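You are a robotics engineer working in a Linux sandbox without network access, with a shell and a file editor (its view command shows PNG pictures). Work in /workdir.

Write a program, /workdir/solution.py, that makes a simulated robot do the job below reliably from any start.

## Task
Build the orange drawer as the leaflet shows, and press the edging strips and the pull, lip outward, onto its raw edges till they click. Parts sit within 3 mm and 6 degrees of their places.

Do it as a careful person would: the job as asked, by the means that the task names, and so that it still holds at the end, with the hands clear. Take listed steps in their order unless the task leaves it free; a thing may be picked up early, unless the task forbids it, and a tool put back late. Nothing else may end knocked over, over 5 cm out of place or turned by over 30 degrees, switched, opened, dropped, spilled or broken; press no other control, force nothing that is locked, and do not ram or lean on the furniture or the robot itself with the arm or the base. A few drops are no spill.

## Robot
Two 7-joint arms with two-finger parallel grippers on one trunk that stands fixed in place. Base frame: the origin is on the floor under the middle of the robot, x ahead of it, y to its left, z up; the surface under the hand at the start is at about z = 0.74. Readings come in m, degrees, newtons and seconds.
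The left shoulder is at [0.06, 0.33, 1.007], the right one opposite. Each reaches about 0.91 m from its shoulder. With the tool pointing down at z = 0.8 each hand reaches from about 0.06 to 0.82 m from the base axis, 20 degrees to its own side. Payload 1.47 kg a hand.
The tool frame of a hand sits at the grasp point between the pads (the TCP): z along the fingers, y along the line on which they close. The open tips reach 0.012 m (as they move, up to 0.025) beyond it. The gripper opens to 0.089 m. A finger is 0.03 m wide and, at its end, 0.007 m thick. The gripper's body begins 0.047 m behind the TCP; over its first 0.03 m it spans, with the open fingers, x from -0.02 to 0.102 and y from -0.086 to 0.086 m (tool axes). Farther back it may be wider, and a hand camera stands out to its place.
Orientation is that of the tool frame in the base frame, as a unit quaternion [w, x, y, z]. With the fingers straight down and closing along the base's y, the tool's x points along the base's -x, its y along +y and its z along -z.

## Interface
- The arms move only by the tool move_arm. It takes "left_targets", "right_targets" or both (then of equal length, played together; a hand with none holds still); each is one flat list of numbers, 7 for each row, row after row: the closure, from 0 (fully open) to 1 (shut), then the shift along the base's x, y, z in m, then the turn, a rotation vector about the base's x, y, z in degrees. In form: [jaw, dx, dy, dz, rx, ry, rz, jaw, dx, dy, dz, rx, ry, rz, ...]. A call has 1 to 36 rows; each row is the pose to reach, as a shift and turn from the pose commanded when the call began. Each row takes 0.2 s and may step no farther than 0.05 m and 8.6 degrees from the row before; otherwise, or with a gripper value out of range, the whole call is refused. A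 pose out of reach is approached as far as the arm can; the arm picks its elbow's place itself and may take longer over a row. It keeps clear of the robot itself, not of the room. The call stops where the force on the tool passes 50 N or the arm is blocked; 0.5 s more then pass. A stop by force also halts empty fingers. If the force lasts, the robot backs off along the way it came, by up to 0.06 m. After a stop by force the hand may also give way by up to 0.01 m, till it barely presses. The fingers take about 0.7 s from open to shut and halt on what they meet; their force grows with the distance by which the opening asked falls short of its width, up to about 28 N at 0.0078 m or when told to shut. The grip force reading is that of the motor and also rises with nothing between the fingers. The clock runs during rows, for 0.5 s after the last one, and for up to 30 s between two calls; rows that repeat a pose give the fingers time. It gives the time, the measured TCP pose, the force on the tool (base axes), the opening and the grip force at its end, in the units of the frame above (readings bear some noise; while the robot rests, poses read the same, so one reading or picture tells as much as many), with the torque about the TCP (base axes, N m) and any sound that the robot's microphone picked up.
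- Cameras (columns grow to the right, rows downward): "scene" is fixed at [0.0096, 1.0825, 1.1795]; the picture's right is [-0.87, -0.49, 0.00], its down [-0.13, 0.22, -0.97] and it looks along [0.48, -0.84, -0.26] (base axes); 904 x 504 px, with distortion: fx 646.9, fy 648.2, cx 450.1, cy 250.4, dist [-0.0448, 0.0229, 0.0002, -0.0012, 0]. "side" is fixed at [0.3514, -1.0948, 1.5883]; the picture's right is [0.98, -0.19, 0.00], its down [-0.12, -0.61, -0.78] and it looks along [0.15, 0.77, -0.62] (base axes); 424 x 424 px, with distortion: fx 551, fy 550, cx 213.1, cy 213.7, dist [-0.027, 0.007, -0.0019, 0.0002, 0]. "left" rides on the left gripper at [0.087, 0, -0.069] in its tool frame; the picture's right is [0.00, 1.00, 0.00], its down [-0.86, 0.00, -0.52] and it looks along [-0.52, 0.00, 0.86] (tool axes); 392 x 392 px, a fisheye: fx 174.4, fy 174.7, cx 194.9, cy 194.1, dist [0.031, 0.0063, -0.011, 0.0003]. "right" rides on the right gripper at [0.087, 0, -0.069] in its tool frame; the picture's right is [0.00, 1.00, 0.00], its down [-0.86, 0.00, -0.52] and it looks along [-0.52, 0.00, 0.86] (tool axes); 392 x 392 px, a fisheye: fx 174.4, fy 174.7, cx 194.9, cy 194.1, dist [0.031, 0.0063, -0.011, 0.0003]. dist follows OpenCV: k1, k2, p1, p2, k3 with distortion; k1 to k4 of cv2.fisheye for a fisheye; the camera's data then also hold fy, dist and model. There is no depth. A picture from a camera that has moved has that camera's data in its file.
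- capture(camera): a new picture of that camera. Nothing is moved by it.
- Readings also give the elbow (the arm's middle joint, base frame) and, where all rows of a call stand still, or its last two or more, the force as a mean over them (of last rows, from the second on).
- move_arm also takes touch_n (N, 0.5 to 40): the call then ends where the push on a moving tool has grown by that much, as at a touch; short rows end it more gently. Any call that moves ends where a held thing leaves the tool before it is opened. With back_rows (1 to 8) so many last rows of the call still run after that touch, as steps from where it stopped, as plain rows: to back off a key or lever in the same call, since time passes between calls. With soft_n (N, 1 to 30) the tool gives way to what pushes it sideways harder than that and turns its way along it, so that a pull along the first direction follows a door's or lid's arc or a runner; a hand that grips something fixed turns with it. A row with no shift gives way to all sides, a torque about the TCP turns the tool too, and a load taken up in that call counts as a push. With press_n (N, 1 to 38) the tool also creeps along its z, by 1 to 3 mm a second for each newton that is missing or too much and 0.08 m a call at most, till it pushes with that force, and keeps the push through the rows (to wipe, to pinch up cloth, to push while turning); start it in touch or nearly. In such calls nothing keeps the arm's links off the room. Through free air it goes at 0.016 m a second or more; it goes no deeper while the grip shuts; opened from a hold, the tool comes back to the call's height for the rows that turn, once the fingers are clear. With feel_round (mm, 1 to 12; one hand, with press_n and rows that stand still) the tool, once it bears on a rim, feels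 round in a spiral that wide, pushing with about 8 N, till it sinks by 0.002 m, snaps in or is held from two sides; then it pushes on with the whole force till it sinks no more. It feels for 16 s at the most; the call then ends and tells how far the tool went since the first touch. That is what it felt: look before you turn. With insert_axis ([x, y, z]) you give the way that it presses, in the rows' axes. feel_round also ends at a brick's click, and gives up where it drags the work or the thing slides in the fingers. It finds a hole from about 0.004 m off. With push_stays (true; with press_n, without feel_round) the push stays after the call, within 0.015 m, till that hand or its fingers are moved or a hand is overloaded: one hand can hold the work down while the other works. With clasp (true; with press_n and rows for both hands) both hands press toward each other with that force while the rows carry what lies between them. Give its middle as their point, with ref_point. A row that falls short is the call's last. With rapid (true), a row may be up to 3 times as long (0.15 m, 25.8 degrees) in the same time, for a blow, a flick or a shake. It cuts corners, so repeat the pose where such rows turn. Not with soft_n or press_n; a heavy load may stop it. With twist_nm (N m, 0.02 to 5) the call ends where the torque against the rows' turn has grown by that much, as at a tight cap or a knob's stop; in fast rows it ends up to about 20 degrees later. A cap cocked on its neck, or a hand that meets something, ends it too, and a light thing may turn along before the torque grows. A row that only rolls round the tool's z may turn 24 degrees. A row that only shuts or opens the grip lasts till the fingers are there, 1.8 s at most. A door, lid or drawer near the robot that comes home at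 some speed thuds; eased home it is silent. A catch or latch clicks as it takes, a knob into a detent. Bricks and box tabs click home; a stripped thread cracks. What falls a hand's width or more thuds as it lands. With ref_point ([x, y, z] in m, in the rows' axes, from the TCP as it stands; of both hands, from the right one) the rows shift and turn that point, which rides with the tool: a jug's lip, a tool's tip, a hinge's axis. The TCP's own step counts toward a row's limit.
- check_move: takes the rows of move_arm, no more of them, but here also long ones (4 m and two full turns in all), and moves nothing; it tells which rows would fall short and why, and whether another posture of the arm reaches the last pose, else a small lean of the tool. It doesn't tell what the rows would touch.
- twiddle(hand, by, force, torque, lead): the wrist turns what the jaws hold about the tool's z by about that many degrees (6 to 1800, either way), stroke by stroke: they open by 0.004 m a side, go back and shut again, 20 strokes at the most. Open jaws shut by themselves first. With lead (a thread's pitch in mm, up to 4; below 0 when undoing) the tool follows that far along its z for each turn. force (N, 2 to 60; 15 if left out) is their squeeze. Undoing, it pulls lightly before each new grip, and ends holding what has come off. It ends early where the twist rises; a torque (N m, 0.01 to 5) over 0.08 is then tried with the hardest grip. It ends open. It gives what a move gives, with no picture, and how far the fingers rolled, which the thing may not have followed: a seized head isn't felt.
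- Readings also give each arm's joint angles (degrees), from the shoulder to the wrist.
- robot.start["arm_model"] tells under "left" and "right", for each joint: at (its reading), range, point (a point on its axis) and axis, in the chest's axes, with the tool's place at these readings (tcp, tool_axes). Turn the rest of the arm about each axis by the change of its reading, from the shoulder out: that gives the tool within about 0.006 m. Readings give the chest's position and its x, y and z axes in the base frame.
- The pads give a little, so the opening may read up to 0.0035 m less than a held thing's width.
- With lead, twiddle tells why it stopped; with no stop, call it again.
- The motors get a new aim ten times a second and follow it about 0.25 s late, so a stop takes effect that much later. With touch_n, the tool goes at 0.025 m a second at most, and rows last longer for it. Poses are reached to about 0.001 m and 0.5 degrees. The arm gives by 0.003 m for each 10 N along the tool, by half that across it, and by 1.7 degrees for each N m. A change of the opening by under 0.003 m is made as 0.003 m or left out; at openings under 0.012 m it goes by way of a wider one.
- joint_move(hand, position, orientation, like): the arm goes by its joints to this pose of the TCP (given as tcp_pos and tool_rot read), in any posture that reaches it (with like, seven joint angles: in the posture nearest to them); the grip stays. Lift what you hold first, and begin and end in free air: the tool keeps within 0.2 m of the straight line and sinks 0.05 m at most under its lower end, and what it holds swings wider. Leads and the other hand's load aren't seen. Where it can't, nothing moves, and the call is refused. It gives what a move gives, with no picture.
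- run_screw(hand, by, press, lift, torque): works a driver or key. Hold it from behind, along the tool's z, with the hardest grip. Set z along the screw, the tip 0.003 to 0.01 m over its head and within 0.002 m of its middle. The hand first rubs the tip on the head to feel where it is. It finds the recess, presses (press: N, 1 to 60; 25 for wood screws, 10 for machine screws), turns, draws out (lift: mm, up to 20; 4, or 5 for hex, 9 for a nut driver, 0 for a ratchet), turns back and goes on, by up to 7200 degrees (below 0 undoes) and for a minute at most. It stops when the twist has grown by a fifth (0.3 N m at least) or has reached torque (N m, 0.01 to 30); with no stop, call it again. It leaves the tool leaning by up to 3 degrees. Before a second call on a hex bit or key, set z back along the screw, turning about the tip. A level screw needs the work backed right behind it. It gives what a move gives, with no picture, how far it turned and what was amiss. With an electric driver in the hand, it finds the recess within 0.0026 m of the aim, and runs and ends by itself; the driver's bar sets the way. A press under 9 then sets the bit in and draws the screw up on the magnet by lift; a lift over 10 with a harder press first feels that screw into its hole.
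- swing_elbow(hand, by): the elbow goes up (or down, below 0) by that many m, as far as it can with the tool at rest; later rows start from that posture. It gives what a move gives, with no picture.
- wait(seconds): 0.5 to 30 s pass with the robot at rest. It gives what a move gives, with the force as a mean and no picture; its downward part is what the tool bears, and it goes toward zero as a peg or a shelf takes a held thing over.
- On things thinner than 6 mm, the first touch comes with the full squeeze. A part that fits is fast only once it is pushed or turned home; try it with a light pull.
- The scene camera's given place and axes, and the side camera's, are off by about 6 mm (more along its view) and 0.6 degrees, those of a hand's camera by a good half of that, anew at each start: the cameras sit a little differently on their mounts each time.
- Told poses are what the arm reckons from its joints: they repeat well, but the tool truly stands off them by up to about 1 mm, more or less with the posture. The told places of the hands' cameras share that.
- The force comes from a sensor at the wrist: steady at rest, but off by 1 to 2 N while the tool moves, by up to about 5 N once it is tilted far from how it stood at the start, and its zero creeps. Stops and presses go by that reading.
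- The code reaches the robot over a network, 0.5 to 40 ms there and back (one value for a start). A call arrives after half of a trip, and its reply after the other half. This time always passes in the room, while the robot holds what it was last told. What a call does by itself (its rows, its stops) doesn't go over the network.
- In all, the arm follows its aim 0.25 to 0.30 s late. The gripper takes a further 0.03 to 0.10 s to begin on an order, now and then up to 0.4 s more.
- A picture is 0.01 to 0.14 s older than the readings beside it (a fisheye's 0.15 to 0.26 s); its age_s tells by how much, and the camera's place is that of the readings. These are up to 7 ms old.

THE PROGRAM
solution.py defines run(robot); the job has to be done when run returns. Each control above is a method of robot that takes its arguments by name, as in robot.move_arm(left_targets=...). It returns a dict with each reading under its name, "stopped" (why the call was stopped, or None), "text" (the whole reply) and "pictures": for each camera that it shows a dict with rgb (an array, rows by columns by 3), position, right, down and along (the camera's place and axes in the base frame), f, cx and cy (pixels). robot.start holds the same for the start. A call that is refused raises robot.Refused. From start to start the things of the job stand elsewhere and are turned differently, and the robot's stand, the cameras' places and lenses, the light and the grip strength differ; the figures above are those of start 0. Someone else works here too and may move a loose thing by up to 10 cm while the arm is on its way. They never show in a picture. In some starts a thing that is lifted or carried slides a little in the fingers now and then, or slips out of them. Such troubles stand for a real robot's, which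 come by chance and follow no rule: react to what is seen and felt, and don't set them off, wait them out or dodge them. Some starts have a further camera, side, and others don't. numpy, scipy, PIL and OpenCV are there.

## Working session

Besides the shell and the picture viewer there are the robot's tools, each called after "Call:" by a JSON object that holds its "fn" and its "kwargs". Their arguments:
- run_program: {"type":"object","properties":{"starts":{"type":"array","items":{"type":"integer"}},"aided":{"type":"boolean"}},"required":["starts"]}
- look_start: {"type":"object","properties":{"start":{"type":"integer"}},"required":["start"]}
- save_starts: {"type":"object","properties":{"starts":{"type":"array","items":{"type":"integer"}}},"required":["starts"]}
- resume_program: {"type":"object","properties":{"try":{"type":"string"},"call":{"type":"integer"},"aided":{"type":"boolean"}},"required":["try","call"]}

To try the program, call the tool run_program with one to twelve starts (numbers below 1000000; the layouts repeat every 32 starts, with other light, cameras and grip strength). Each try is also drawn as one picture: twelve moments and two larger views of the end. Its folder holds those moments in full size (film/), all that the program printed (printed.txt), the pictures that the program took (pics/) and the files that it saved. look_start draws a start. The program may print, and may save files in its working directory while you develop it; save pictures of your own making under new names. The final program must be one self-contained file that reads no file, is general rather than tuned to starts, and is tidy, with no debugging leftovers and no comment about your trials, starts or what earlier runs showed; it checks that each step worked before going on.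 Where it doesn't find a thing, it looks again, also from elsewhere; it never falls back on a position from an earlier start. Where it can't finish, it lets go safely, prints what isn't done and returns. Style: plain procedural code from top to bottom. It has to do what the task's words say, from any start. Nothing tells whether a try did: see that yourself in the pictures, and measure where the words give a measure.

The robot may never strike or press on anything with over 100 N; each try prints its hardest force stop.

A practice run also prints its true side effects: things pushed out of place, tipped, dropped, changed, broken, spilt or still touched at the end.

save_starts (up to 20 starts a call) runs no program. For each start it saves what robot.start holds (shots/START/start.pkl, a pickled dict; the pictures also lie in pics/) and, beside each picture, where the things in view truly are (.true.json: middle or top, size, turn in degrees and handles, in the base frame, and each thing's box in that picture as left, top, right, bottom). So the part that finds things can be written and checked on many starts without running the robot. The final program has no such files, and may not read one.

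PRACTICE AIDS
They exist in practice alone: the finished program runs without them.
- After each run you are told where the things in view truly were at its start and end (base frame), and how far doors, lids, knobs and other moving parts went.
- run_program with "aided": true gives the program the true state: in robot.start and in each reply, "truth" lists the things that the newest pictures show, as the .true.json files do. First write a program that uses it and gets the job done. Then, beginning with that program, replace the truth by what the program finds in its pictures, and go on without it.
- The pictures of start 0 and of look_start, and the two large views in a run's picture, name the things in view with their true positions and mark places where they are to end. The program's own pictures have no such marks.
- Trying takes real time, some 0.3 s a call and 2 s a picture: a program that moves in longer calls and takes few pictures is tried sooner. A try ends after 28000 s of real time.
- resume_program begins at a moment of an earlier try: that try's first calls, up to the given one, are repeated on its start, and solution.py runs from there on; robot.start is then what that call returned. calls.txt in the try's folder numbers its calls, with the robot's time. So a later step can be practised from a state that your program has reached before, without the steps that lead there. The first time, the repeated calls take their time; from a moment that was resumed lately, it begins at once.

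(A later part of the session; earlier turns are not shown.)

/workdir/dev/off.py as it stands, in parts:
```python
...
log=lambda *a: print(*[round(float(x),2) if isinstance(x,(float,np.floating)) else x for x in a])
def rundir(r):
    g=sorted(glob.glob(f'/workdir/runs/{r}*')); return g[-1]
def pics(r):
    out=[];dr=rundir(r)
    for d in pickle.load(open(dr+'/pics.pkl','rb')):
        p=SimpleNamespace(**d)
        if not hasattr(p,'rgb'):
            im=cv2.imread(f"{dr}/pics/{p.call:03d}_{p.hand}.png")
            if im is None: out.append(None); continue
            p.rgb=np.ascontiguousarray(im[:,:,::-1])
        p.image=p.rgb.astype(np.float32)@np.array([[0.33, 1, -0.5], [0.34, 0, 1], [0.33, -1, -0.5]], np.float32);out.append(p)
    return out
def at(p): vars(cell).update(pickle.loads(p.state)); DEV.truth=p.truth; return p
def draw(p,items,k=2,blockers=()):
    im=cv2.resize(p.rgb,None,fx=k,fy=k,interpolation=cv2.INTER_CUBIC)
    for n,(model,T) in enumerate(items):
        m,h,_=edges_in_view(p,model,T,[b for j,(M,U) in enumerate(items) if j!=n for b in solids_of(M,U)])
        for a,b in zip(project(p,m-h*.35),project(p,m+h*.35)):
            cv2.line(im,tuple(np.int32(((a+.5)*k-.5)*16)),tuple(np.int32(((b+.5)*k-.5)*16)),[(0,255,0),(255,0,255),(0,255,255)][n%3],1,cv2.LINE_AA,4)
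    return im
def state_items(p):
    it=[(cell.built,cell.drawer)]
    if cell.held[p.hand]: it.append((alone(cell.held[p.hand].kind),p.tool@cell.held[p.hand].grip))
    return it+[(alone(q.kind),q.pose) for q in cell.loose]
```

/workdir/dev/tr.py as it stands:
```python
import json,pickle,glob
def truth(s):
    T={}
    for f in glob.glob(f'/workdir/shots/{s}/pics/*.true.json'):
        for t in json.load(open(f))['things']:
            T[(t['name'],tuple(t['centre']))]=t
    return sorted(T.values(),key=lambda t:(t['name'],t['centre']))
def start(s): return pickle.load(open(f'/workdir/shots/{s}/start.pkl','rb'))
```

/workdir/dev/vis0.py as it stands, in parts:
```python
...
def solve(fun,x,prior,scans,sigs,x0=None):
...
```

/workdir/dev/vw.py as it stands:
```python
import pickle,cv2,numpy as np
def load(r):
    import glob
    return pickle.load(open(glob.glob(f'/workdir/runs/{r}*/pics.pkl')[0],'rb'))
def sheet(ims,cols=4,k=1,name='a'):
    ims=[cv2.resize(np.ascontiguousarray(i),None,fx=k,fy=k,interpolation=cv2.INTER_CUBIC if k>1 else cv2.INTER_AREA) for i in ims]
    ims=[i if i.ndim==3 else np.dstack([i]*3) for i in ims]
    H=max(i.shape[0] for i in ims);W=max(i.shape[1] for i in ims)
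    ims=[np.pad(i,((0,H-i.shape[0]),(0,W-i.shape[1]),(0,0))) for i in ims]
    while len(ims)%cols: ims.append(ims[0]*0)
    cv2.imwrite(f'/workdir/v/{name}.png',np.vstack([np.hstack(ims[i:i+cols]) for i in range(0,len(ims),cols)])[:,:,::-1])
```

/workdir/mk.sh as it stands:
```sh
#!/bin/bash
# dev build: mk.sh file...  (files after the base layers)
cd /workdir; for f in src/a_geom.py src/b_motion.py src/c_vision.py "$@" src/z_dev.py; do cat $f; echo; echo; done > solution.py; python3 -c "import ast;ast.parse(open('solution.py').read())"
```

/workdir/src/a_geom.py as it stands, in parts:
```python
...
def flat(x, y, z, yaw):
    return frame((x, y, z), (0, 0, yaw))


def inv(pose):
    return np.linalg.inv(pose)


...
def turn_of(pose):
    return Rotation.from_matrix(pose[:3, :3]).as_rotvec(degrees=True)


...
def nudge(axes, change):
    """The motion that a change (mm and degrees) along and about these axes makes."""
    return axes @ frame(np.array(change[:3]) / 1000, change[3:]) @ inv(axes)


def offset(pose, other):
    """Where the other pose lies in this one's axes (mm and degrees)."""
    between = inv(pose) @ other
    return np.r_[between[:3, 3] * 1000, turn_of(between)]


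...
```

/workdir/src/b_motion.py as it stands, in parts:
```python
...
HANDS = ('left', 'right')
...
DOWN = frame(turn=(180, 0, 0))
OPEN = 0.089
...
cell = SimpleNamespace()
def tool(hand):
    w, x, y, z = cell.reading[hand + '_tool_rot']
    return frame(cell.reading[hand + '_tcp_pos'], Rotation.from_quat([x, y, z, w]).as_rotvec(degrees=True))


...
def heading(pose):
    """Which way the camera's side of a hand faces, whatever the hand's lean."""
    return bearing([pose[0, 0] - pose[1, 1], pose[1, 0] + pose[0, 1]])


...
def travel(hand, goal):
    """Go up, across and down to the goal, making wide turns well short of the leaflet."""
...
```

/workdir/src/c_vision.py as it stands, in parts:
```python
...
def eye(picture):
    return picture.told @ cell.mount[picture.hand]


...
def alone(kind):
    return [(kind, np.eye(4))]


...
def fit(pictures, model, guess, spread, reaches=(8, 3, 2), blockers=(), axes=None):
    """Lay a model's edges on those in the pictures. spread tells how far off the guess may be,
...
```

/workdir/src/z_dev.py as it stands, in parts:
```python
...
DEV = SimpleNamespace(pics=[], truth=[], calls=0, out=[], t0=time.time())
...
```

```bash
cd /workdir; ls runs/006_start18; ls runs/006_start18/pics | grep png | tr '\n' ' ' | head -c 1500; echo; python3 -c "
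import pickle
P=pickle.load(open('runs/006_start18/pics.pkl','rb'));print(len(P),[p['call'] for p in P][:60])"; ls runs/006_start18/pics/*.png | wc -l; head -c 3000 runs/006_start18/calls.txt
```

```text
calls.txt
film
film.png
log.txt
pics
pics.pkl
printed.txt
solution.py
000_left.png 000_right.png 000_scene.png 000_side.png 007_right.png 009_right.png 012_right.png 014_right.png 017_right.png 019_right.png 023_left.png 026_left.png 028_left.png 031_left.png 033_left.png 036_left.png 038_left.png 043_left.png 051_left.png 063_left.png 069_left.png 077_left.png 080_left.png 084_left.png 092_left.png 104_left.png 109_left.png 115_left.png 126_left.png 128_left.png 132_left.png 142_left.png 153_left.png 158_left.png 164_left.png 174_left.png 178_left.png 182_left.png 190_left.png 201_left.png 206_left.png 211_left.png 221_left.png 225_right.png 229_right.png 237_right.png 247_right.png 253_right.png 258_right.png 270_right.png 272_right.png 276_right.png 284_right.png 294_right.png 299_right.png 305_right.png 317_right.png 319_right.png 323_right.png 331_right.png 341_right.png 346_right.png 351_right.png 362_right.png 364_right.png 368_right.png 375_right.png 384_right.png 389_right.png 394_right.png 406_right.png 408_right.png 412_right.png 419_right.png 430_right.png 435_right.png 440_right.png 452_right.png 454_right.png 458_right.png 465_right.png 476_right.png 481_right.png 486_right.png 494_right.png 506_right.png 508_right.png 512_right.png 519_right.png 530_right.png 532_right.png 537_right.png 545_right.png 557_right.png 559_right.png 563_right.png 570_right.png 580_right.png 586_right.png 591_right.png 601_right.png 613_right.png 616_left.png 620_left.png 627_left.png 638_left.png 643_left.png 648_left.png 658_left.png 670_left.png 
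106 [5, 7, 9, 11, 13, 15, 18, 20, 22, 24, 26, 28, 30, 34, 41, 51, 56, 62, 64, 68, 75, 85, 90, 95, 104, 106, 110, 118, 128, 133, 138, 147, 150, 154, 161, 171, 176, 181, 190, 193, 197, 204, 214, 219, 224, 235, 237, 241, 248, 258, 263, 268, 279, 281, 285, 292, 302, 307, 312, 322]
110
1 5.0 s move_arm
2 6.6 s move_arm
3 11.5 s move_arm
4 13.9 s move_arm
5 13.9 s capture
6 15.7 s move_arm
7 15.7 s capture
8 19.4 s move_arm
9 19.4 s capture
10 20.8 s move_arm
11 20.8 s capture
12 25.0 s move_arm
13 25.0 s capture
14 26.8 s move_arm
15 26.8 s capture
16 32.5 s move_arm
17 37.5 s move_arm
18 37.5 s capture
19 39.0 s move_arm
20 39.1 s capture
21 42.8 s move_arm
22 42.8 s capture
23 44.2 s move_arm
24 44.2 s capture
25 48.2 s move_arm
26 48.2 s capture
27 50.0 s move_arm
28 50.0 s capture
29 53.3 s move_arm
30 53.3 s capture
31 54.1 s move_arm
32 55.8 s move_arm
33 57.4 s move_arm
34 57.4 s capture
35 58.7 s move_arm
36 64.1 s move_arm
37 65.0 s move_arm
38 66.0 s move_arm
39 67.0 s move_arm
40 67.9 s move_arm
41 67.9 s capture
42 68.9 s move_arm
43 69.9 s move_arm
44 70.8 s move_arm
45 71.8 s move_arm
46 74.6 s move_arm
47 75.6 s move_arm
48 76.5 s move_arm
49 77.5 s move_arm
50 78.5 s move_arm
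51 78.5 s capture
52 79.5 s move_arm
53 80.4 s move_arm
54 81.4 s move_arm
55 82.3 s move_arm
56 82.3 s capture
57 83.4 s move_arm
58 89.5 s move_arm
59 93.0 s move_arm
60 95.3 s move_arm
61 96.4 s move_arm
62 96.4 s capture
63 102.4 s move_arm
64 102.4 s capture
65 103.2 s move_arm
66 105.0 s move_arm
67 106.3 s move_arm
68 106.3 s capture
69 107.5 s move_arm
70 111.0 s move_arm
71 112.0 s move_arm
72 113.0 s move_arm
73 113.9 s move_arm
74 114.9 s move_arm
75 114.9 s capture
76 115.9 s move_arm
77 116.8 s move_arm
78 117.8 s move_arm
79 118.8 s move_arm
80 121.3 s move_arm
81 122.3 s move_arm
82 123.2 s move_arm
83 124.2 s move_arm
84 125.1 s move_arm
85 125.2 s capture
86 126.2 s move_arm
87 127.1 s move_arm
88 128.1 s move_arm
89 129.0 s move_arm
90 129.0 s capture
91 130.0 s move_arm
92 131.0 s move_arm
93 131.9 s move_arm
94 132.9 s move_arm
95 132.9 s capture
96 133.9 s move_arm
97 134.8 s move_arm
98 135.8 s move_arm
99 136.8 s move_arm
100 138.8 s move_arm
101 143.3 s move_arm
102 145.2 s move_arm
103 146.3 s move_arm
104 146.3 s capture
105 149.8 s move_arm
106 149.8 s capture
107 150.5 s move_arm
108 152.3 s move_arm
109 153.7 s move_arm
110 153.7 s capture
111 154.8 s move_arm
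112 160.6 s move_arm
113 163.0 s move_arm
114 163.9 s move_arm
115 164.9 s move_arm
116 165.8 s move_arm
117 166.8 s move_arm
118 166.8 s capture
119 167.8 s move_arm
120 168.8 s move_arm
121 169.7 s move_arm
122 170.7 s move_arm
123 173.2 s move_arm
124 174.2 s move_arm
125 175.1 s move_arm
126 176.1 s move_arm
127 177.1 s move_arm
128 177.1 s capture
129 178.1 s move_arm
130 179.0 s move_arm
131 180.0 s move_arm
132 180.9 s move_arm
133 180.9 s capture
134 181.9 s move_arm
135 182.9 s move_arm
136 183.9 s move_arm
137 184.8 s move_arm
138 184.8 s capture
139 185.8 s move_arm
140 186.8 s move_arm
141 187.8 s move_arm
142 188.7 s move_arm
143 190.9 s move_arm
144 195.2 s move_arm
145 196.6 s move_arm
146 197.7 s move_arm
147 197.7 s capture
148 202.9 s move_arm
149 205.9 s move_arm
150 205.9 s capture
151 206.7 s move_arm
152 208.4 s move_arm
153 210.0 s m
```

```bash
cd /workdir; cut -c1-260 runs/006_start18/log.txt | head -90
```

```text
[15 p5]   cal 0.84 [ 0.26  0.17  0.41  0.09 -0.03  0.05]
[15 p5]   cal 0.85 [-0.31 -0.51  0.49  0.08  0.15 -0.01]
[15 p5]   cal 0.84 [0.07 0.03 0.27 0.05 0.02 0.01]
[15 p5]   cal 0.85 [-0.29  0.46 -0.28 -0.06 -0.17  0.04]
[15 p5]   cal 0.83 [-0.05 -0.01 -0.01  0.12  0.11  0.  ]
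[15 p5]   cal 0.85 [ 0.26 -0.21 -0.07  0.12 -0.13 -0.1 ]
[15 p5] mount right [ 2.09  0.43  3.12  0.08  0.13 -0.11] [384.66  98.18 756.     0.     0.   -52.2 ]
[28 p11]   cal 0.81 [-0.13 -0.59 -0.58 -0.05 -0.29  0.05]
[28 p11]   cal 0.79 [-0.06  0.26  0.34  0.05 -0.03  0.07]
[28 p11]   cal 0.82 [-0.1   0.08  0.06 -0.12  0.02 -0.08]
[28 p11]   cal 0.8 [-0.02  0.36  0.14 -0.08 -0.09  0.06]
[28 p11]   cal 0.82 [ 0.02 -0.04  0.1   0.   -0.01 -0.05]
[28 p11]   cal 0.83 [ 0.19  0.    0.53 -0.14 -0.11 -0.03]
[28 p11] mount left [ 4.59  2.8   5.95 -0.07  0.17 -0.05] [383.32  95.72 756.     0.     0.   -52.65]
[30 p12] pick back 0.87 0.55 [ 1.67 -0.23 -0.33  0.01  0.15 -0.3 ]
[32 p12]     call left {'touch_n': 6} [424.5 413.5 796.1] [0.1, -0.2, 0.4] [0.03, 0.0, 0.0] 32.3 
[34 p13]  gripped 16.1 [2.2, -1.2, 2.2] 0.83 0.19 [-0.13 -0.67 -0.54  0.    0.06 -0.07]
[34 p13]  grip [ 0.6  -0.9   0.41 -0.08  0.62 -0.07]
[37 p13]    settle [ 0.28  0.31 -0.22  0.08  0.11  0.03]
[38 p13]    settle [-0.09 -0.86  0.39 -0.17 -0.4   0.03]
[39 p13]    settle [-0.04  0.06 -0.41  0.03  0.01  0.03]
[40 p13]    settle [-0.12  0.   -0.01  0.03  0.01  0.03]
[41 p14]  align part 0.33 [ 0.95 -1.05 -0.22 -0.    0.02 -0.06] wide 0.31 [ 0.76 -0.79 -3.78 -0.01 -1.62 -0.18] 
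     drawer 0.82 [-0.89 -0.45 -0.07 -0.01 -0.   -0.02] err [-1.7  -1.49  0.31 -0.04  0.02  0.04]
[42 p14]    settle [ 0.45  0.32  0.29  0.04  0.02 -0.04]
[43 p14]    settle [ 0.51  0.24  0.19  0.04  0.02 -0.04]
[44 p14]    settle [-0.74  0.05 -0.4   0.04  0.02 -0.04]
[45 p14]    settle [-0.03 -0.55 -0.21  0.04  0.02 -0.04]
[46 p14]     call left {'touch_n': 5} [442.9 142.1 819.8] [-0.5, 0.1, 0.0] [-0.03, -0.06, 0.01] 16.1 stopped in row 10 (left hand): TOUCH
[47 p14]    settle [ 0.07  0.3  -1.21  0.09  0.12 -0.04]
[48 p14]    settle [ 0.15 -0.14 -1.31 -0.53  0.17 -0.04]
[49 p14]    settle [ 0.13  0.22 -1.21 -0.02  0.17 -0.04]
[50 p14]    settle [ 0.25  0.06 -1.21  0.04  0.02  0.31]
[51 p15]  align part 0.33 [-0.82  0.03  0.11 -0.   -0.08  0.02] wide 0.32 [-0.6  -0.01  0.29  0.   -0.34  0.02] 
     drawer 0.83 [ 0.09 -0.12  0.6  -0.01  0.01  0.05] err [ 0.58 -0.03  0.52 -0.04 -0.04 -0.39]
[52 p15]    settle [-0.25 -0.15 -0.41 -0.01 -0.15  0.13]
[53 p15]    settle [-0.05 -0.25 -0.41 -0.01 -0.15  0.03]
[54 p15]    settle [ 0.03 -0.18 -0.42 -0.01 -0.15  0.03]
[55 p15]    settle [ 0.09 -0.26 -0.42 -0.01 -0.15  0.03]
[56 p16]  align part 0.31 [-0.02 -0.19 -0.12  0.   -0.04  0.02] wide 0.31 [-0.34  0.17 -5.38  0.   -2.02 -0.09] 
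     drawer 0.84 [ 0.06  0.31 -0.12 -0.   -0.01 -0.  ] err [-0.02 -0.15  0.66  0.   -0.2  -0.05]
[57 p16]     call left {'touch_n': 4} [442.9 142.2 819.8] [0.1, -0.2, 0.4] [-0.1, -0.12, 0.0] 16.1 stopped in row 3 (left hand): TOUCH
[57 p16]  entry False 13.76 11.0
[58 p16]     call left {'press_n': 12, 'feel_round': 2} [444.8 146.6 808.6] [-0.6, -0.2, 0.9] [-0.03, -0.01, 0.01] 16.1 the left tool went since the first touch: [0.0017, 0.0047, -0.0111] | stopped in row 3 (left hand): it sank and bears again, or is held from
[58 p16]  felt 2.56 [-2.89 -4.11 -2.54 -0.36 -0.41 -0.1 ]
[59 p16]     call left {'touch_n': 28} [446.3 144.9 804.1] [-8.3, 3.1, 22.8] [0.06, 0.19, 0.02] 16.1 
[59 p16]  pushed -1.94 0
[62 p17]   truth back [ 1.78 -1.78 -0.38  0.62] tilt 0
[62 p17]  placed 0.84 [-0.59 -1.01  1.02 -0.02  0.01  0.25] 0.88 [ 0.02 -0.2   0.26  0.01 -0.02 -0.1 ]
[64 p18] pick side 0.77 0.66 [-1.4   1.93 -1.04  0.02 -0.12 -0.22]
[66 p18]     call left {'touch_n': 6} [568.8 200.1 788.7] [-0.2, -0.2, -0.2] [0.02, -0.03, 0.0] 32.3 
[68 p19]  gripped 16.1 [-0.1, 0.1, 0.2] 0.79 0.75 [-0.64 -1.37 -0.82  0.04  0.08  0.39]
[68 p19]  grip [-0.26  0.9   1.48 -0.1   0.13 -0.04]
[71 p19]    settle [ 1.13  0.41  0.05 -0.1  -0.13  0.22]
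[72 p19]    settle [-0.38 -0.25 -0.55  0.12  0.31 -0.36]
[73 p19]    settle [-0.51 -0.09  0.75 -0.1  -0.13  0.11]
[74 p19]    settle [ 0.26  0.88 -0.25 -0.1  -0.13  0.11]
[75 p20]  align part 0.75 [-0.84  0.97  0.14  0.03 -0.14 -0.01] wide 0.77 [-0.92  0.93  0.72  0.02  0.02  0.  ] 
     drawer 0.88 [ 0.3   1.46 -1.5   0.05  0.01  0.07] err [-1.87 -1.54  1.6  -0.08  0.31 -0.16]
[76 p20]    settle [-0.15 -0.53  0.21  0.14  0.12  0.27]
[77 p20]    settle [ 0.12  0.43 -0.49  0.14  0.12 -0.34]
[78 p20]    settle [-0.29 -0.51  0.61 -0.08 -0.31  0.27]
[79 p20]    settle [ 0.18  0.35 -0.19  0.14  0.12 -0.31]
[80 p20]     call left {'touch_n': 5} [322.1 174.  817.8] [0.0, -0.1, -0.4] [0.01, 0.0, 0.0] 16.1 
[81 p20]    settle [-0.33  0.23 -0.69  0.07 -0.38 -0.31]
[82 p20]    settle [ 0.07 -0.46  0.81 -0.08  0.05  0.16]
[83 p20]    settle [ 0.11 -0.18 -0.19 -0.12  0.16  0.16]
[84 p20]    settle [ 0.2   0.02  0.01  0.32 -0.06 -0.2 ]
[85 p21]  align part 0.71 [ 0.12  0.12 -0.03  0.01  0.24 -0.1 ] wide 0.72 [ 0.1   0.2  -1.16 -0.01 -0.5  -0.14] 
     drawer 0.85 [ 0.32 -0.29  0.23  0.04  0.   -0.16] err [ 0.37  0.18 -0.22  0.33 -0.15  0.46]
[86 p21]    settle [-0.48  0.42 -0.08 -0.36  0.03  0.01]
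[87 p21]    settle [ 0.41 -0.41  0.12  0.33  0.15  0.01]
[88 p21]    settle [-0.63 -0.2   0.12  0.11 -0.29  0.01]
[89 p21]    settle [ 0.45 -0.13 -0.38 -0.36  0.03  0.01]
[90 p22]  align part 0.7 [ 0.32  0.27 -0.63  0.   -0.06  0.08] wide 0.71 [ 0.39  0.32 -1.21 -0.   -0.31  0.05] 
     drawer 0.85 [-0.11  0.3   0.08  0.03  0.01 -0.  ] err [ 0.49 -0.23  0.91 -0.37  0.05 -0.09]
[91 p22]    settle [-0.3   0.78  0.39 -0.12  0.27 -0.02]
[92 p22]    settle [-0.1  -0.46 -0.51  0.31  0.06 -0.02]
[93 p22]    settle [ 0.65  0.37 -0.01  0.06 -0.27 -0.02]
[94 p22]    settle [ 0.47  0.11  0.29 -0.37 -0.05  0.09]
[95 p23]  align part 0.71 [-0.4  -0.2   0.25 -0.    0.03  0.02] wide 0.74 [ 6.26 -0.22  0.34  0.01 -1.91 -0.11] 
     drawer 0.85 [ 0.19 -0.39  0.28  0.02 -0.01  0.  ] err [ 0.48  0.28 -0.8  -0.36  0.05 -0.11]
[96 p23]    settle [-0.31  0.26  0.    0.33  0.06  0.11]
[97 p23]    settle [-0.48 -0.    0.2  -0.11  0.28 -0.36]
[98 p23]    settle [ 0.5  -0.13 -0.7   0.11 -0.37  0.11]
[99 p23]    settle [ 0.26 -0.31  0.8  -0.11  0.28  0.11]
[100 p23]     call left {'touch_n': 4} [323.2 174.3 813. ] [-0.2, 0.0, -0.4] [0.06, 0.01, 0.01] 16.1 stopped in row 8 (left hand): TOUCH
[100 p23]  entry False 7.9 11.0
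[101 p23]     call left {'touch_n': 28} [323.6 174.2 803. ] [-7.1, 5.9, 24.4] [0.19, 0.22, 0.01] 16.1 
[101 p23]  pushed -2.1 0
```

View /workdir/start0/pics/000_scene.png

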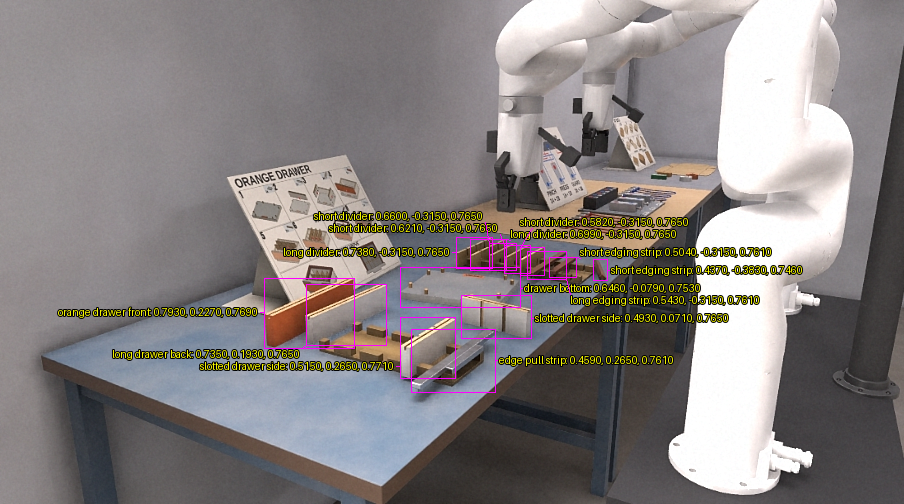

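```bash
cd /workdir; python3 - <<'E'
s=open('dev/off.py').read()
old=s[s.index('def pics(r):'):s.index('def at(p)')]
new='''def pics(r):
    out=[];dr=rundir(r)
    files=sorted([f for f in glob.glob(dr+'/pics/*.png') if not os.path.basename(f).startswith('000_')],key=lambda f:int(os.path.basename(f).split('_')[0]))
    for d,f in zip(pickle.load(open(dr+'/pics.pkl','rb')),files):
        p=SimpleNamespace(**d); p.file=f
        p.rgb=np.ascontiguousarray(cv2.imread(f)[:,:,::-1])
        p.image=p.rgb.astype(np.float32)@np.array([[0.33, 1, -0.5], [0.34, 0, 1], [0.33, -1, -0.5]], np.float32);out.append(p)
    return out
'''
open('dev/off.py','w').write(s.replace(old,new))
E
cd dev; python3 - <<'E'
from off import *
P=pics('006')
sheet([draw(at(P[i]),state_items(P[i])[:2],2) for i in (13,14,33,34)],2,1,'a')
E
```

```text
(no output)
```

View /workdir/v/a.png

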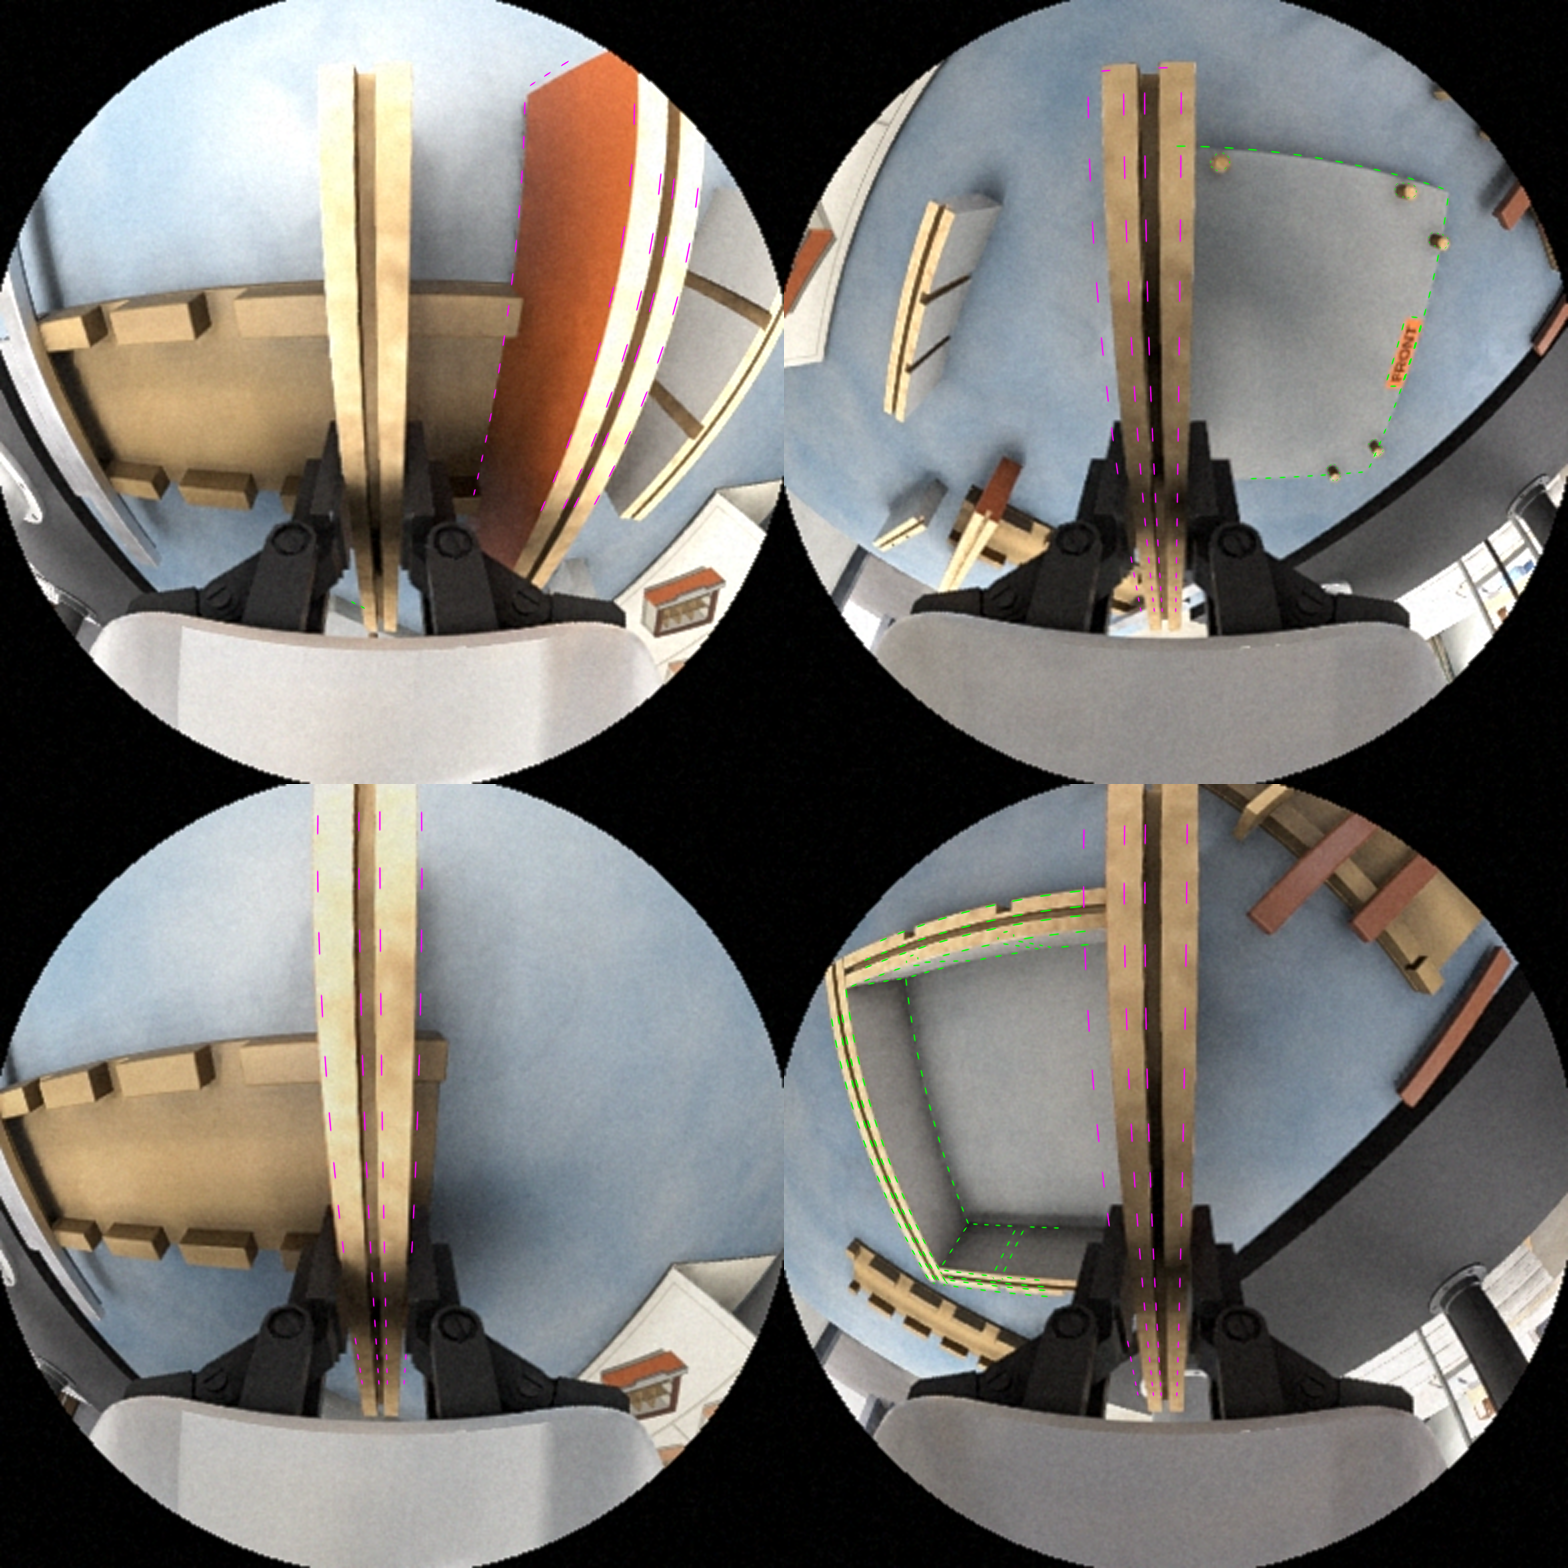

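```bash
cd /workdir/dev; python3 - <<'E'
from off import *
P=pics('006')
ref={}
for i,p in enumerate(P[:60]):
    M=inv(p.tool)@p.told
    ref.setdefault(p.hand,M)
    at(p); h=cell.held[p.hand]
    print(i,p.hand,M[:3,3]*1000,offset(ref[p.hand],M)[3:],round(heading(p.tool)), (h.kind, h.grip[:3,3]*1000) if h else '')
E
```

```text
0 right [ 87.45  -0.55 -69.55] [-0. -0.  0.] -42 
1 right [ 87.34  -0.05 -70.2 ] [-0.02 -0.1  -0.02] -37 
2 right [ 87.02   0.74 -69.7 ] [ 0.08 -0.22 -0.06] 53 
3 right [ 87.55   0.51 -69.85] [-0.05 -0.17 -0.05] 53 
4 right [ 86.08   0.27 -69.56] [ 0.15 -0.14 -0.08] 143 
5 right [ 86.37   0.13 -70.2 ] [ 0.12 -0.17  0.01] 148 
6 left [ 87.8   -0.04 -69.33] [-0.  0.  0.] -130 
7 left [ 88.09   0.2  -69.83] [-0.04 -0.03 -0.1 ] -126 
8 left [ 86.7    1.32 -69.92] [-0.19 -0.15 -0.11] -35 
9 left [ 86.6    1.71 -70.08] [-0.11 -0.08  0.06] -35 
10 left [ 85.29  -0.26 -69.8 ] [-0.15 -0.17 -0.05] 55 
11 left [ 85.7   -0.48 -70.15] [-0.14 -0.12 -0.01] 59 
12 left [ 85.8   -1.08 -69.86] [-0.08 -0.18 -0.06] 90 
13 left [ 85.51  -0.94 -69.71] [-0.09 -0.17 -0.07] 90 
14 left [ 86.83   1.4  -69.94] [-0.12 -0.07 -0.04] -53 ('back', array([-0.6 , -0.9 , -0.11]))
15 left [ 86.81   1.22 -69.63] [-0.18 -0.11 -0.04] -53 ('back', array([ 0.35, -1.96, -0.33]))
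16 left [ 86.71   0.96 -69.89] [-0.15 -0.08 -0.05] -53 ('back', array([-0.47, -1.93, -0.22]))
17 left [ 86.97   1.24 -69.83] [-0.17 -0.1  -0.04] -52 
18 left [ 85.77  -1.13 -69.56] [-0.16 -0.13 -0.08] 93 
19 left [ 85.91  -0.86 -69.71] [-0.06 -0.27 -0.07] 92 
20 left [ 85.21  -0.08 -69.5 ] [-0.2  -0.14 -0.  ] 38 ('side', array([-0.26, -0.9 , -1.18]))
21 left [ 85.16  -0.05 -69.82] [-0.11 -0.13 -0.12] 38 ('side', array([-1.1 ,  0.07, -1.04]))
22 left [ 85.62   0.3  -69.79] [-0.23 -0.17 -0.08] 37 ('side', array([-0.98,  0.19, -1.06]))
23 left [ 85.24   0.14 -69.89] [-0.24 -0.19 -0.06] 37 ('side', array([-0.66,  0.46, -1.69]))
24 left [ 85.31  -0.05 -70.3 ] [-0.1  -0.1  -0.11] 37 
25 left [ 85.49  -0.48 -69.88] [-0.05 -0.14 -0.1 ] 71 
26 left [ 85.51  -0.77 -69.68] [-0.16 -0.11 -0.07] 70 
27 left [ 87.84  -0.08 -70.19] [ 0.04 -0.11 -0.01] -143 ('side', array([ 0.18, -0.47, -0.03]))
28 left [ 88.03  -0.34 -69.83] [-0.05 -0.01 -0.03] -143 ('side', array([2.49, 0.14, 0.05]))
29 left [ 88.04  -0.06 -69.43] [-0.07 -0.02 -0.02] -142 ('side', array([ 2.6 ,  0.13, -0.11]))
30 left [ 87.87   0.23 -69.78] [-0.03 -0.13 -0.08] -142 ('side', array([2.62, 0.4 , 0.2 ]))
31 left [ 88.21  -0.26 -69.89] [-0.15  0.01 -0.01] -143 
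32 left [ 85.91  -0.93 -69.61] [-0.09 -0.11 -0.05] 90 
33 left [ 85.8   -0.95 -69.91] [-0.12 -0.22  0.  ] 90 
34 left [ 87.03   1.3  -69.99] [-0.16 -0.02 -0.08] -52 ('front', array([10.18, -1.14,  0.31]))
35 left [ 86.85   1.17 -69.96] [-0.14 -0.07  0.04] -52 ('front', array([10.18, -1.36,  0.16]))
36 left [ 87.04   1.08 -69.82] [-0.14 -0.03  0.03] -53 ('front', array([10.17, -1.69, -0.24]))
37 left [ 86.89   1.24 -69.81] [-0.18 -0.12  0.03] -52 ('front', array([10.16, -1.71, -0.51]))
38 left [ 87.04   1.43 -69.92] [-0.1  -0.08 -0.06] -53 
39 right [ 86.5    0.56 -69.9 ] [ 0.13 -0.13 -0.06] 90 
40 right [ 86.3    0.79 -70.12] [ 0.2  -0.19 -0.08] 90 
41 right [ 86.1    0.16 -69.91] [ 0.09 -0.1  -0.04] 128 ('long divider', array([0.4 , 1.25, 8.52]))
42 right [ 86.16   0.25 -70.05] [ 0.16 -0.1  -0.04] 128 ('long divider', array([0.41, 0.99, 8.7 ]))
43 right [ 85.96   0.4  -69.95] [ 0.19 -0.1  -0.07] 128 ('long divider', array([ 1.43,  0.97, 10.01]))
44 right [ 86.22   0.11 -69.78] [ 0.18 -0.08 -0.08] 128 ('long divider', array([ 0.86,  1.08, 10.74]))
45 right [ 86.33   0.37 -70.08] [ 0.13 -0.11 -0.1 ] 128 
46 right [ 87.1    0.44 -69.78] [-0.02 -0.16 -0.13] 90 
47 right [ 86.5    0.44 -69.9 ] [ 0.06 -0.15 -0.11] 90 
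48 right [ 86.22   0.47 -69.77] [ 0.08 -0.06 -0.02] 128 ('long divider', array([-0.51,  0.92,  8.85]))
49 right [ 85.72   0.35 -69.73] [ 0.09 -0.09 -0.11] 128 ('long divider', array([-0.82,  1.23,  9.  ]))
50 right [ 86.06   0.31 -69.83] [ 0.08 -0.15 -0.06] 128 ('long divider', array([-1.26,  1.09,  9.01]))
51 right [ 86.24   0.3  -69.73] [ 0.1  -0.14 -0.05] 128 ('long divider', array([-0.95,  0.92,  8.9 ]))
52 right [ 86.1    0.54 -70.18] [ 0.22 -0.12  0.01] 128 
53 right [ 86.4    0.58 -70.12] [ 0.16 -0.16 -0.12] 90 
54 right [ 86.7    0.9  -69.83] [ 0.03 -0.16 -0.13] 90 
55 right [ 86.93   0.48 -69.84] [ 0.04 -0.12 -0.03] 38 ('short divider', array([-0.34,  1.4 ,  8.5 ]))
56 right [ 87.17   0.43 -70.13] [ 0.08 -0.15 -0.11] 38 ('short divider', array([-0.17,  1.  ,  8.53]))
57 right [ 87.25   0.6  -69.58] [-0.04 -0.12 -0.1 ] 38 ('short divider', array([0.05, 0.85, 8.52]))
58 right [ 87.11   0.43 -70.06] [ 0.08 -0.07 -0.08] 38 ('short divider', array([-0.19,  0.93,  8.42]))
59 right [ 87.46   0.45 -69.98] [ 0.03 -0.16 -0.15] 38 
```

```bash
cd /workdir/dev; cat > cal1.py <<'E'
from off import *
P=pics('006')
def cal(pictures,hand):
    model, wobble = alone('bottom'), np.diag(np.array([0.5, 0.5, 0.5, 0.1, 0.1, 0.1]) ** 2)
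    for spread, reach in (((5, 5, 3, 0.3, 0.3, 1), 14), ((2, 2, 2, 0.5, 0.5, 0.5), 5), ((3, 3, 3, 1, 1, 1), 3), ((3, 3, 3, 1, 1, 1), 2.5)):
        prior = np.array([4, 4, 5, 0.4, 0.4, 0.4, 50, 50, 3, 0.05, 0.05, 10]) ** -2.0
        so_far = np.r_[offset(np.eye(4), cell.mount[hand]), np.zeros(6)]
        firmness, pull = np.diag(prior), -prior * so_far
        for picture in pictures:
            seen = fit([picture], model, cell.drawer, spread, (reach, 3, 2))
            if seen.score > 0.45:
                by_mount = [offset(seen.pose, nudge(eye(picture), step) @ seen.pose) * 100 for step in np.eye(6) / 100]
                gains = np.c_[-np.array(by_mount).T, np.eye(6)]
                trust = inv(inv(seen.firmness) + wobble)
                firmness += gains.T @ trust @ gains
                pull += gains.T @ trust @ offset(cell.drawer, seen.pose)
            if reach == 2.5: log('  cal', round(seen.score, 2), seen.change)  # DEV
        change = np.linalg.solve(firmness, pull)
        cell.mount[hand] = cell.mount[hand] @ nudge(np.eye(4), change[:6])
        cell.drawer = cell.drawer @ flat(*change[6:9] / 1000, change[11])
    log('mount', hand, offset(np.eye(4), cell.mount[hand]), offset(np.eye(4), cell.drawer))  # DEV
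for hand,idx in (('right',range(6)),('left',range(6,12))):
    Q=[p for p in P if p.hand==hand]
    # told = tool*M + b
    A=np.concatenate([np.c_[p.tool[:3,:3],np.eye(3)] for p in Q]);y=np.concatenate([p.told[:3,3]-p.tool[:3,3] for p in Q])
    x=np.linalg.lstsq(A,y,rcond=None)[0];print(hand,x*1000,(A@x-y).reshape(-1,3).std(0)*1000)
    M0=inv(Q[0].tool)@Q[0].told
    y=np.concatenate([turn_of(p.told@inv(p.tool@M0)) for p in Q]);xr=np.linalg.lstsq(A,y,rcond=None)[0];print(xr,(A@xr-y).reshape(-1,3).std(0))
    at(P[0]); print('truth',offset(np.eye(4),cell.drawer)); cal([P[i] for i in idx],hand)
    at(P[0])
    for p in Q: p.told=p.tool@M0
    cal([P[i] for i in idx],hand)
    print(M0)
E
python3 cal1.py; python3 -c "
from tr import *
s=start(18);print({k:v for k,v in s.items() if k not in ('pictures','text','arm_model')}); print(s['arm_model']['left'])"
```

```text
right [ 86.7   -0.04 -69.14   0.65  -0.15   0.81] [0.15 0.19 0.17]
[0.09 0.07 0.04 0.02 0.08 0.03] [0.05 0.04 0.04]
truth [384.  97. 756.   0.   0. -52.]
  cal 0.84 [ 0.1   0.21  0.28  0.1  -0.05  0.05]
  cal 0.85 [-0.06 -0.37  0.35  0.09  0.13 -0.01]
  cal 0.84 [0.06 0.03 0.16 0.08 0.02 0.01]
  cal 0.85 [-0.16  0.25 -0.44 -0.16 -0.1   0.07]
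  cal 0.82 [-0.33 -0.02 -0.17  0.12  0.14  0.01]
  cal 0.85 [ 0.36 -0.12 -0.2   0.14 -0.13 -0.1 ]
mount right [ 2.07  0.92  1.91  0.11  0.14 -0.14] [384.62  98.13 757.42   0.     0.   -52.17]
  cal 0.84 [ 0.1   0.22  0.43  0.23 -0.07  0.06]
  cal 0.85 [-0.04 -0.33 -0.01  0.14  0.08 -0.01]
  cal 0.84 [ 0.07 -0.14  0.3   0.07 -0.08  0.01]
  cal 0.85 [-0.15  0.29 -0.72  0.05 -0.16  0.03]
  cal 0.82 [-0.39 -0.13  0.23  0.17  0.05 -0.03]
  cal 0.85 [ 0.26 -0.06 -0.32  0.19 -0.19 -0.05]
mount right [ 2.71  1.38  2.41  0.16 -0.01 -0.13] [384.31  98.29 756.92   0.     0.   -52.22]
[[ 0.   -0.86 -0.52  0.09]
 [ 1.   -0.    0.   -0.  ]
 [-0.   -0.52  0.86 -0.07]
 [ 0.    0.    0.    1.  ]]
left [ 86.7   -0.03 -69.57  -0.96  -0.92   0.26] [0.14 0.15 0.17]
[ 0.11 -0.1  -0.03  0.01  0.07 -0.06] [0.05 0.04 0.05]
truth [384.  97. 756.   0.   0. -52.]
  cal 0.81 [-0.11 -0.47 -0.69 -0.07 -0.28  0.05]
  cal 0.79 [ 0.05  0.08  0.23  0.02 -0.03  0.07]
  cal 0.82 [-0.1   0.08 -0.04 -0.13  0.   -0.08]
  cal 0.8 [-0.24  0.27  0.01 -0.08 -0.11  0.06]
  cal 0.82 [-0.    0.18 -0.01  0.02 -0.01 -0.05]
  cal 0.83 [ 0.27 -0.1   0.44 -0.12 -0.13 -0.03]
mount left [ 4.6   3.15  5.   -0.06  0.17 -0.04] [383.28  95.75 757.1    0.     0.   -52.66]
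  cal 0.81 [-0.06 -0.51 -0.54  0.03 -0.32  0.06]
  cal 0.79 [ 0.02  0.18  0.27  0.1  -0.06 -0.02]
  cal 0.83 [-0.03 -0.25 -0.17 -0.19 -0.11 -0.14]
  cal 0.8 [-0.33  0.5  -0.12 -0.08 -0.17  0.15]
  cal 0.82 [-0.12  0.25 -0.    0.1  -0.05 -0.02]
  cal 0.83 [ 0.25 -0.14  0.51 -0.06 -0.16 -0.01]
mount left [ 4.49  4.01  5.64 -0.17  0.13 -0.2 ] [384.51  96.72 756.53   0.     0.   -52.52]
[[ 0.   -0.86 -0.52  0.09]
 [ 1.   -0.    0.   -0.  ]
 [-0.   -0.52  0.86 -0.07]
 [ 0.    0.    0.    1.  ]]
{'stopped': None, 'time_s': 0.0, 'left_tcp_pos': [0.4827, 0.2292, 0.9817], 'left_tool_rot': [0.001, 0.002, 1.0, 0.0], 'left_force': [0.0, 0.0, 0.0], 'left_torque': [0.0, 0.0, 0.0], 'left_grip_width': 0.0889, 'left_gripper_force': 0.1, 'left_joint angles': [92.8, -26.0, -69.8, 121.3, -26.0, 70.2, -145.8], 'left_elbow': [0.115, 0.4401, 1.2779], 'right_tcp_pos': [0.4176, -0.1988, 1.0112], 'right_tool_rot': [0.001, 0.0, 1.0, 0.002], 'right_force': [0.0, 0.0, 0.0], 'right_torque': [0.0, 0.0, 0.0], 'right_grip_width': 0.0889, 'right_gripper_force': 0.0, 'right_joint angles': [80.3, -31.3, -49.5, 127.4, -24.0, 75.3, -138.4], 'right_elbow': [0.0782, -0.458, 1.275], 'chest position': [0.0, -0.0001, 1.007], 'chest axes': [[1.0, -0.0004, 0.0], [0.0004, 1.0, 0.0], [0.0, 0.0, 1.0]]}
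{'at': [92.81, -26.0, -69.79, 121.29, -26.05, 70.19, -145.76], 'range': [[-175.0, 175.0], [-116.0, 118.0], [-175.0, 175.0], [-3.0, 181.0], [-175.0, 175.0], [-95.0, 178.0], [-175.0, 175.0]], 'point': [[0.06, 0.33, 0.0], [0.06, 0.33, 0.0], [0.0663, 0.4583, 0.2633], [0.1147, 0.4396, 0.2713], [0.4193, 0.2722, 0.2214], [0.4193, 0.2722, 0.2214], [0.4822, 0.2293, 0.1245]], 'axis': [[0.0, 0.0, -1.0], [0.9988, -0.049, 0.0], [-0.0215, -0.4379, -0.8988], [0.3864, 0.8255, -0.4114], [-0.7768, 0.5317, 0.3373], [0.5655, 0.8248, 0.0022], [-0.0026, -0.0009, 1.0]], 'slides': [False, False, False, False, False, False, False], 'tcp': [0.4826, 0.2294, -0.0253], 'tool_axes': [[-1.0, 0.0033, -0.0026], [0.0033, 1.0, 0.0009], [0.0026, 0.0009, -1.0]]}
```

```bash
cd /workdir; cat > dev/t2.py <<'E'
def raw(rows, **o):
    cell.reading = cell.robot.move_arm(left_targets=[float(v) for r in rows for v in (0.5, r[0]/1000, r[1]/1000, r[2]/1000, *r[3:])], **o)
def run(robot):
    vars(cell).update(robot=robot, reading=robot.start, clicks=0, jaw={h: OPEN/2 for h in HANDS}, held={h: None for h in HANDS}, mount={h: np.eye(4) for h in HANDS}, turning_x=.5)
    log('wall', time.time())
    goal = flat(.5,.1,.9,20) @ DOWN
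    travel('left', goal)
    cmd = np.zeros(6)
    def show(tag):
        T = tool('left'); e = np.r_[(T[:3,3]-goal[:3,3])*1000, turn_of(T@inv(goal))]
        log(tag, cmd, 'err', e-cmd, cell.reading['left_joint angles'])
    show('arrive')
    for i in range(3): cell.reading = robot.wait(seconds=1); show('wait')
    for i in range(2): raw([np.zeros(6)]); show('zero')
    for d,n in (([.2,0,0,0,0,0],6),([-.2,0,0,0,0,0],6),([0,.2,0,0,0,0],6),([0,-.2,0,0,0,0],6),([0,0,0,0,0,.1],8),([0,0,0,0,0,-.1],8),([0,0,0,.1,0,0],6),([0,0,0,-.1,0,0],6),([0,0,-1,0,0,0],8),([0,0,8,0,0,0],1)):
        for i in range(n): raw([d]); cmd += d; show('step')
    up = np.array([0,0,8,0,0,0.])
    for d in ([0]*6,[0]*6,[.3,0,0,0,0,0],[0,.3,0,0,0,0],[-.3,-.3,0,0,0,0]):
        raw([up+d,up+d,up/2+d,d,d]); cmd += d; show('updown')
    up = np.array([2,2,4,1,1,1.5])
    for d in ([0]*6,[0]*6,[.3,0,0,0,0,.2],[0,.3,0,0,0,-.1],[-.3,-.3,0,0,0,-.1]):
        raw([up+d,up+d,up/2+d,up/4+d,d,d]); cmd += d; show('oneway')
    for d in ([0]*6,[0]*6,[.3,0,0,0,0,.2],[0,.3,0,0,0,-.1],[-.3,-.3,0,0,0,-.1]):
        raw([up*k+d for k in (1,-.7,.5,-.35,.25,-.15,.1,0,0)]); cmd += d; show('dither')
    log('wall', time.time())
E
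./mk.sh dev/t2.py
```

```text
(no output)
```

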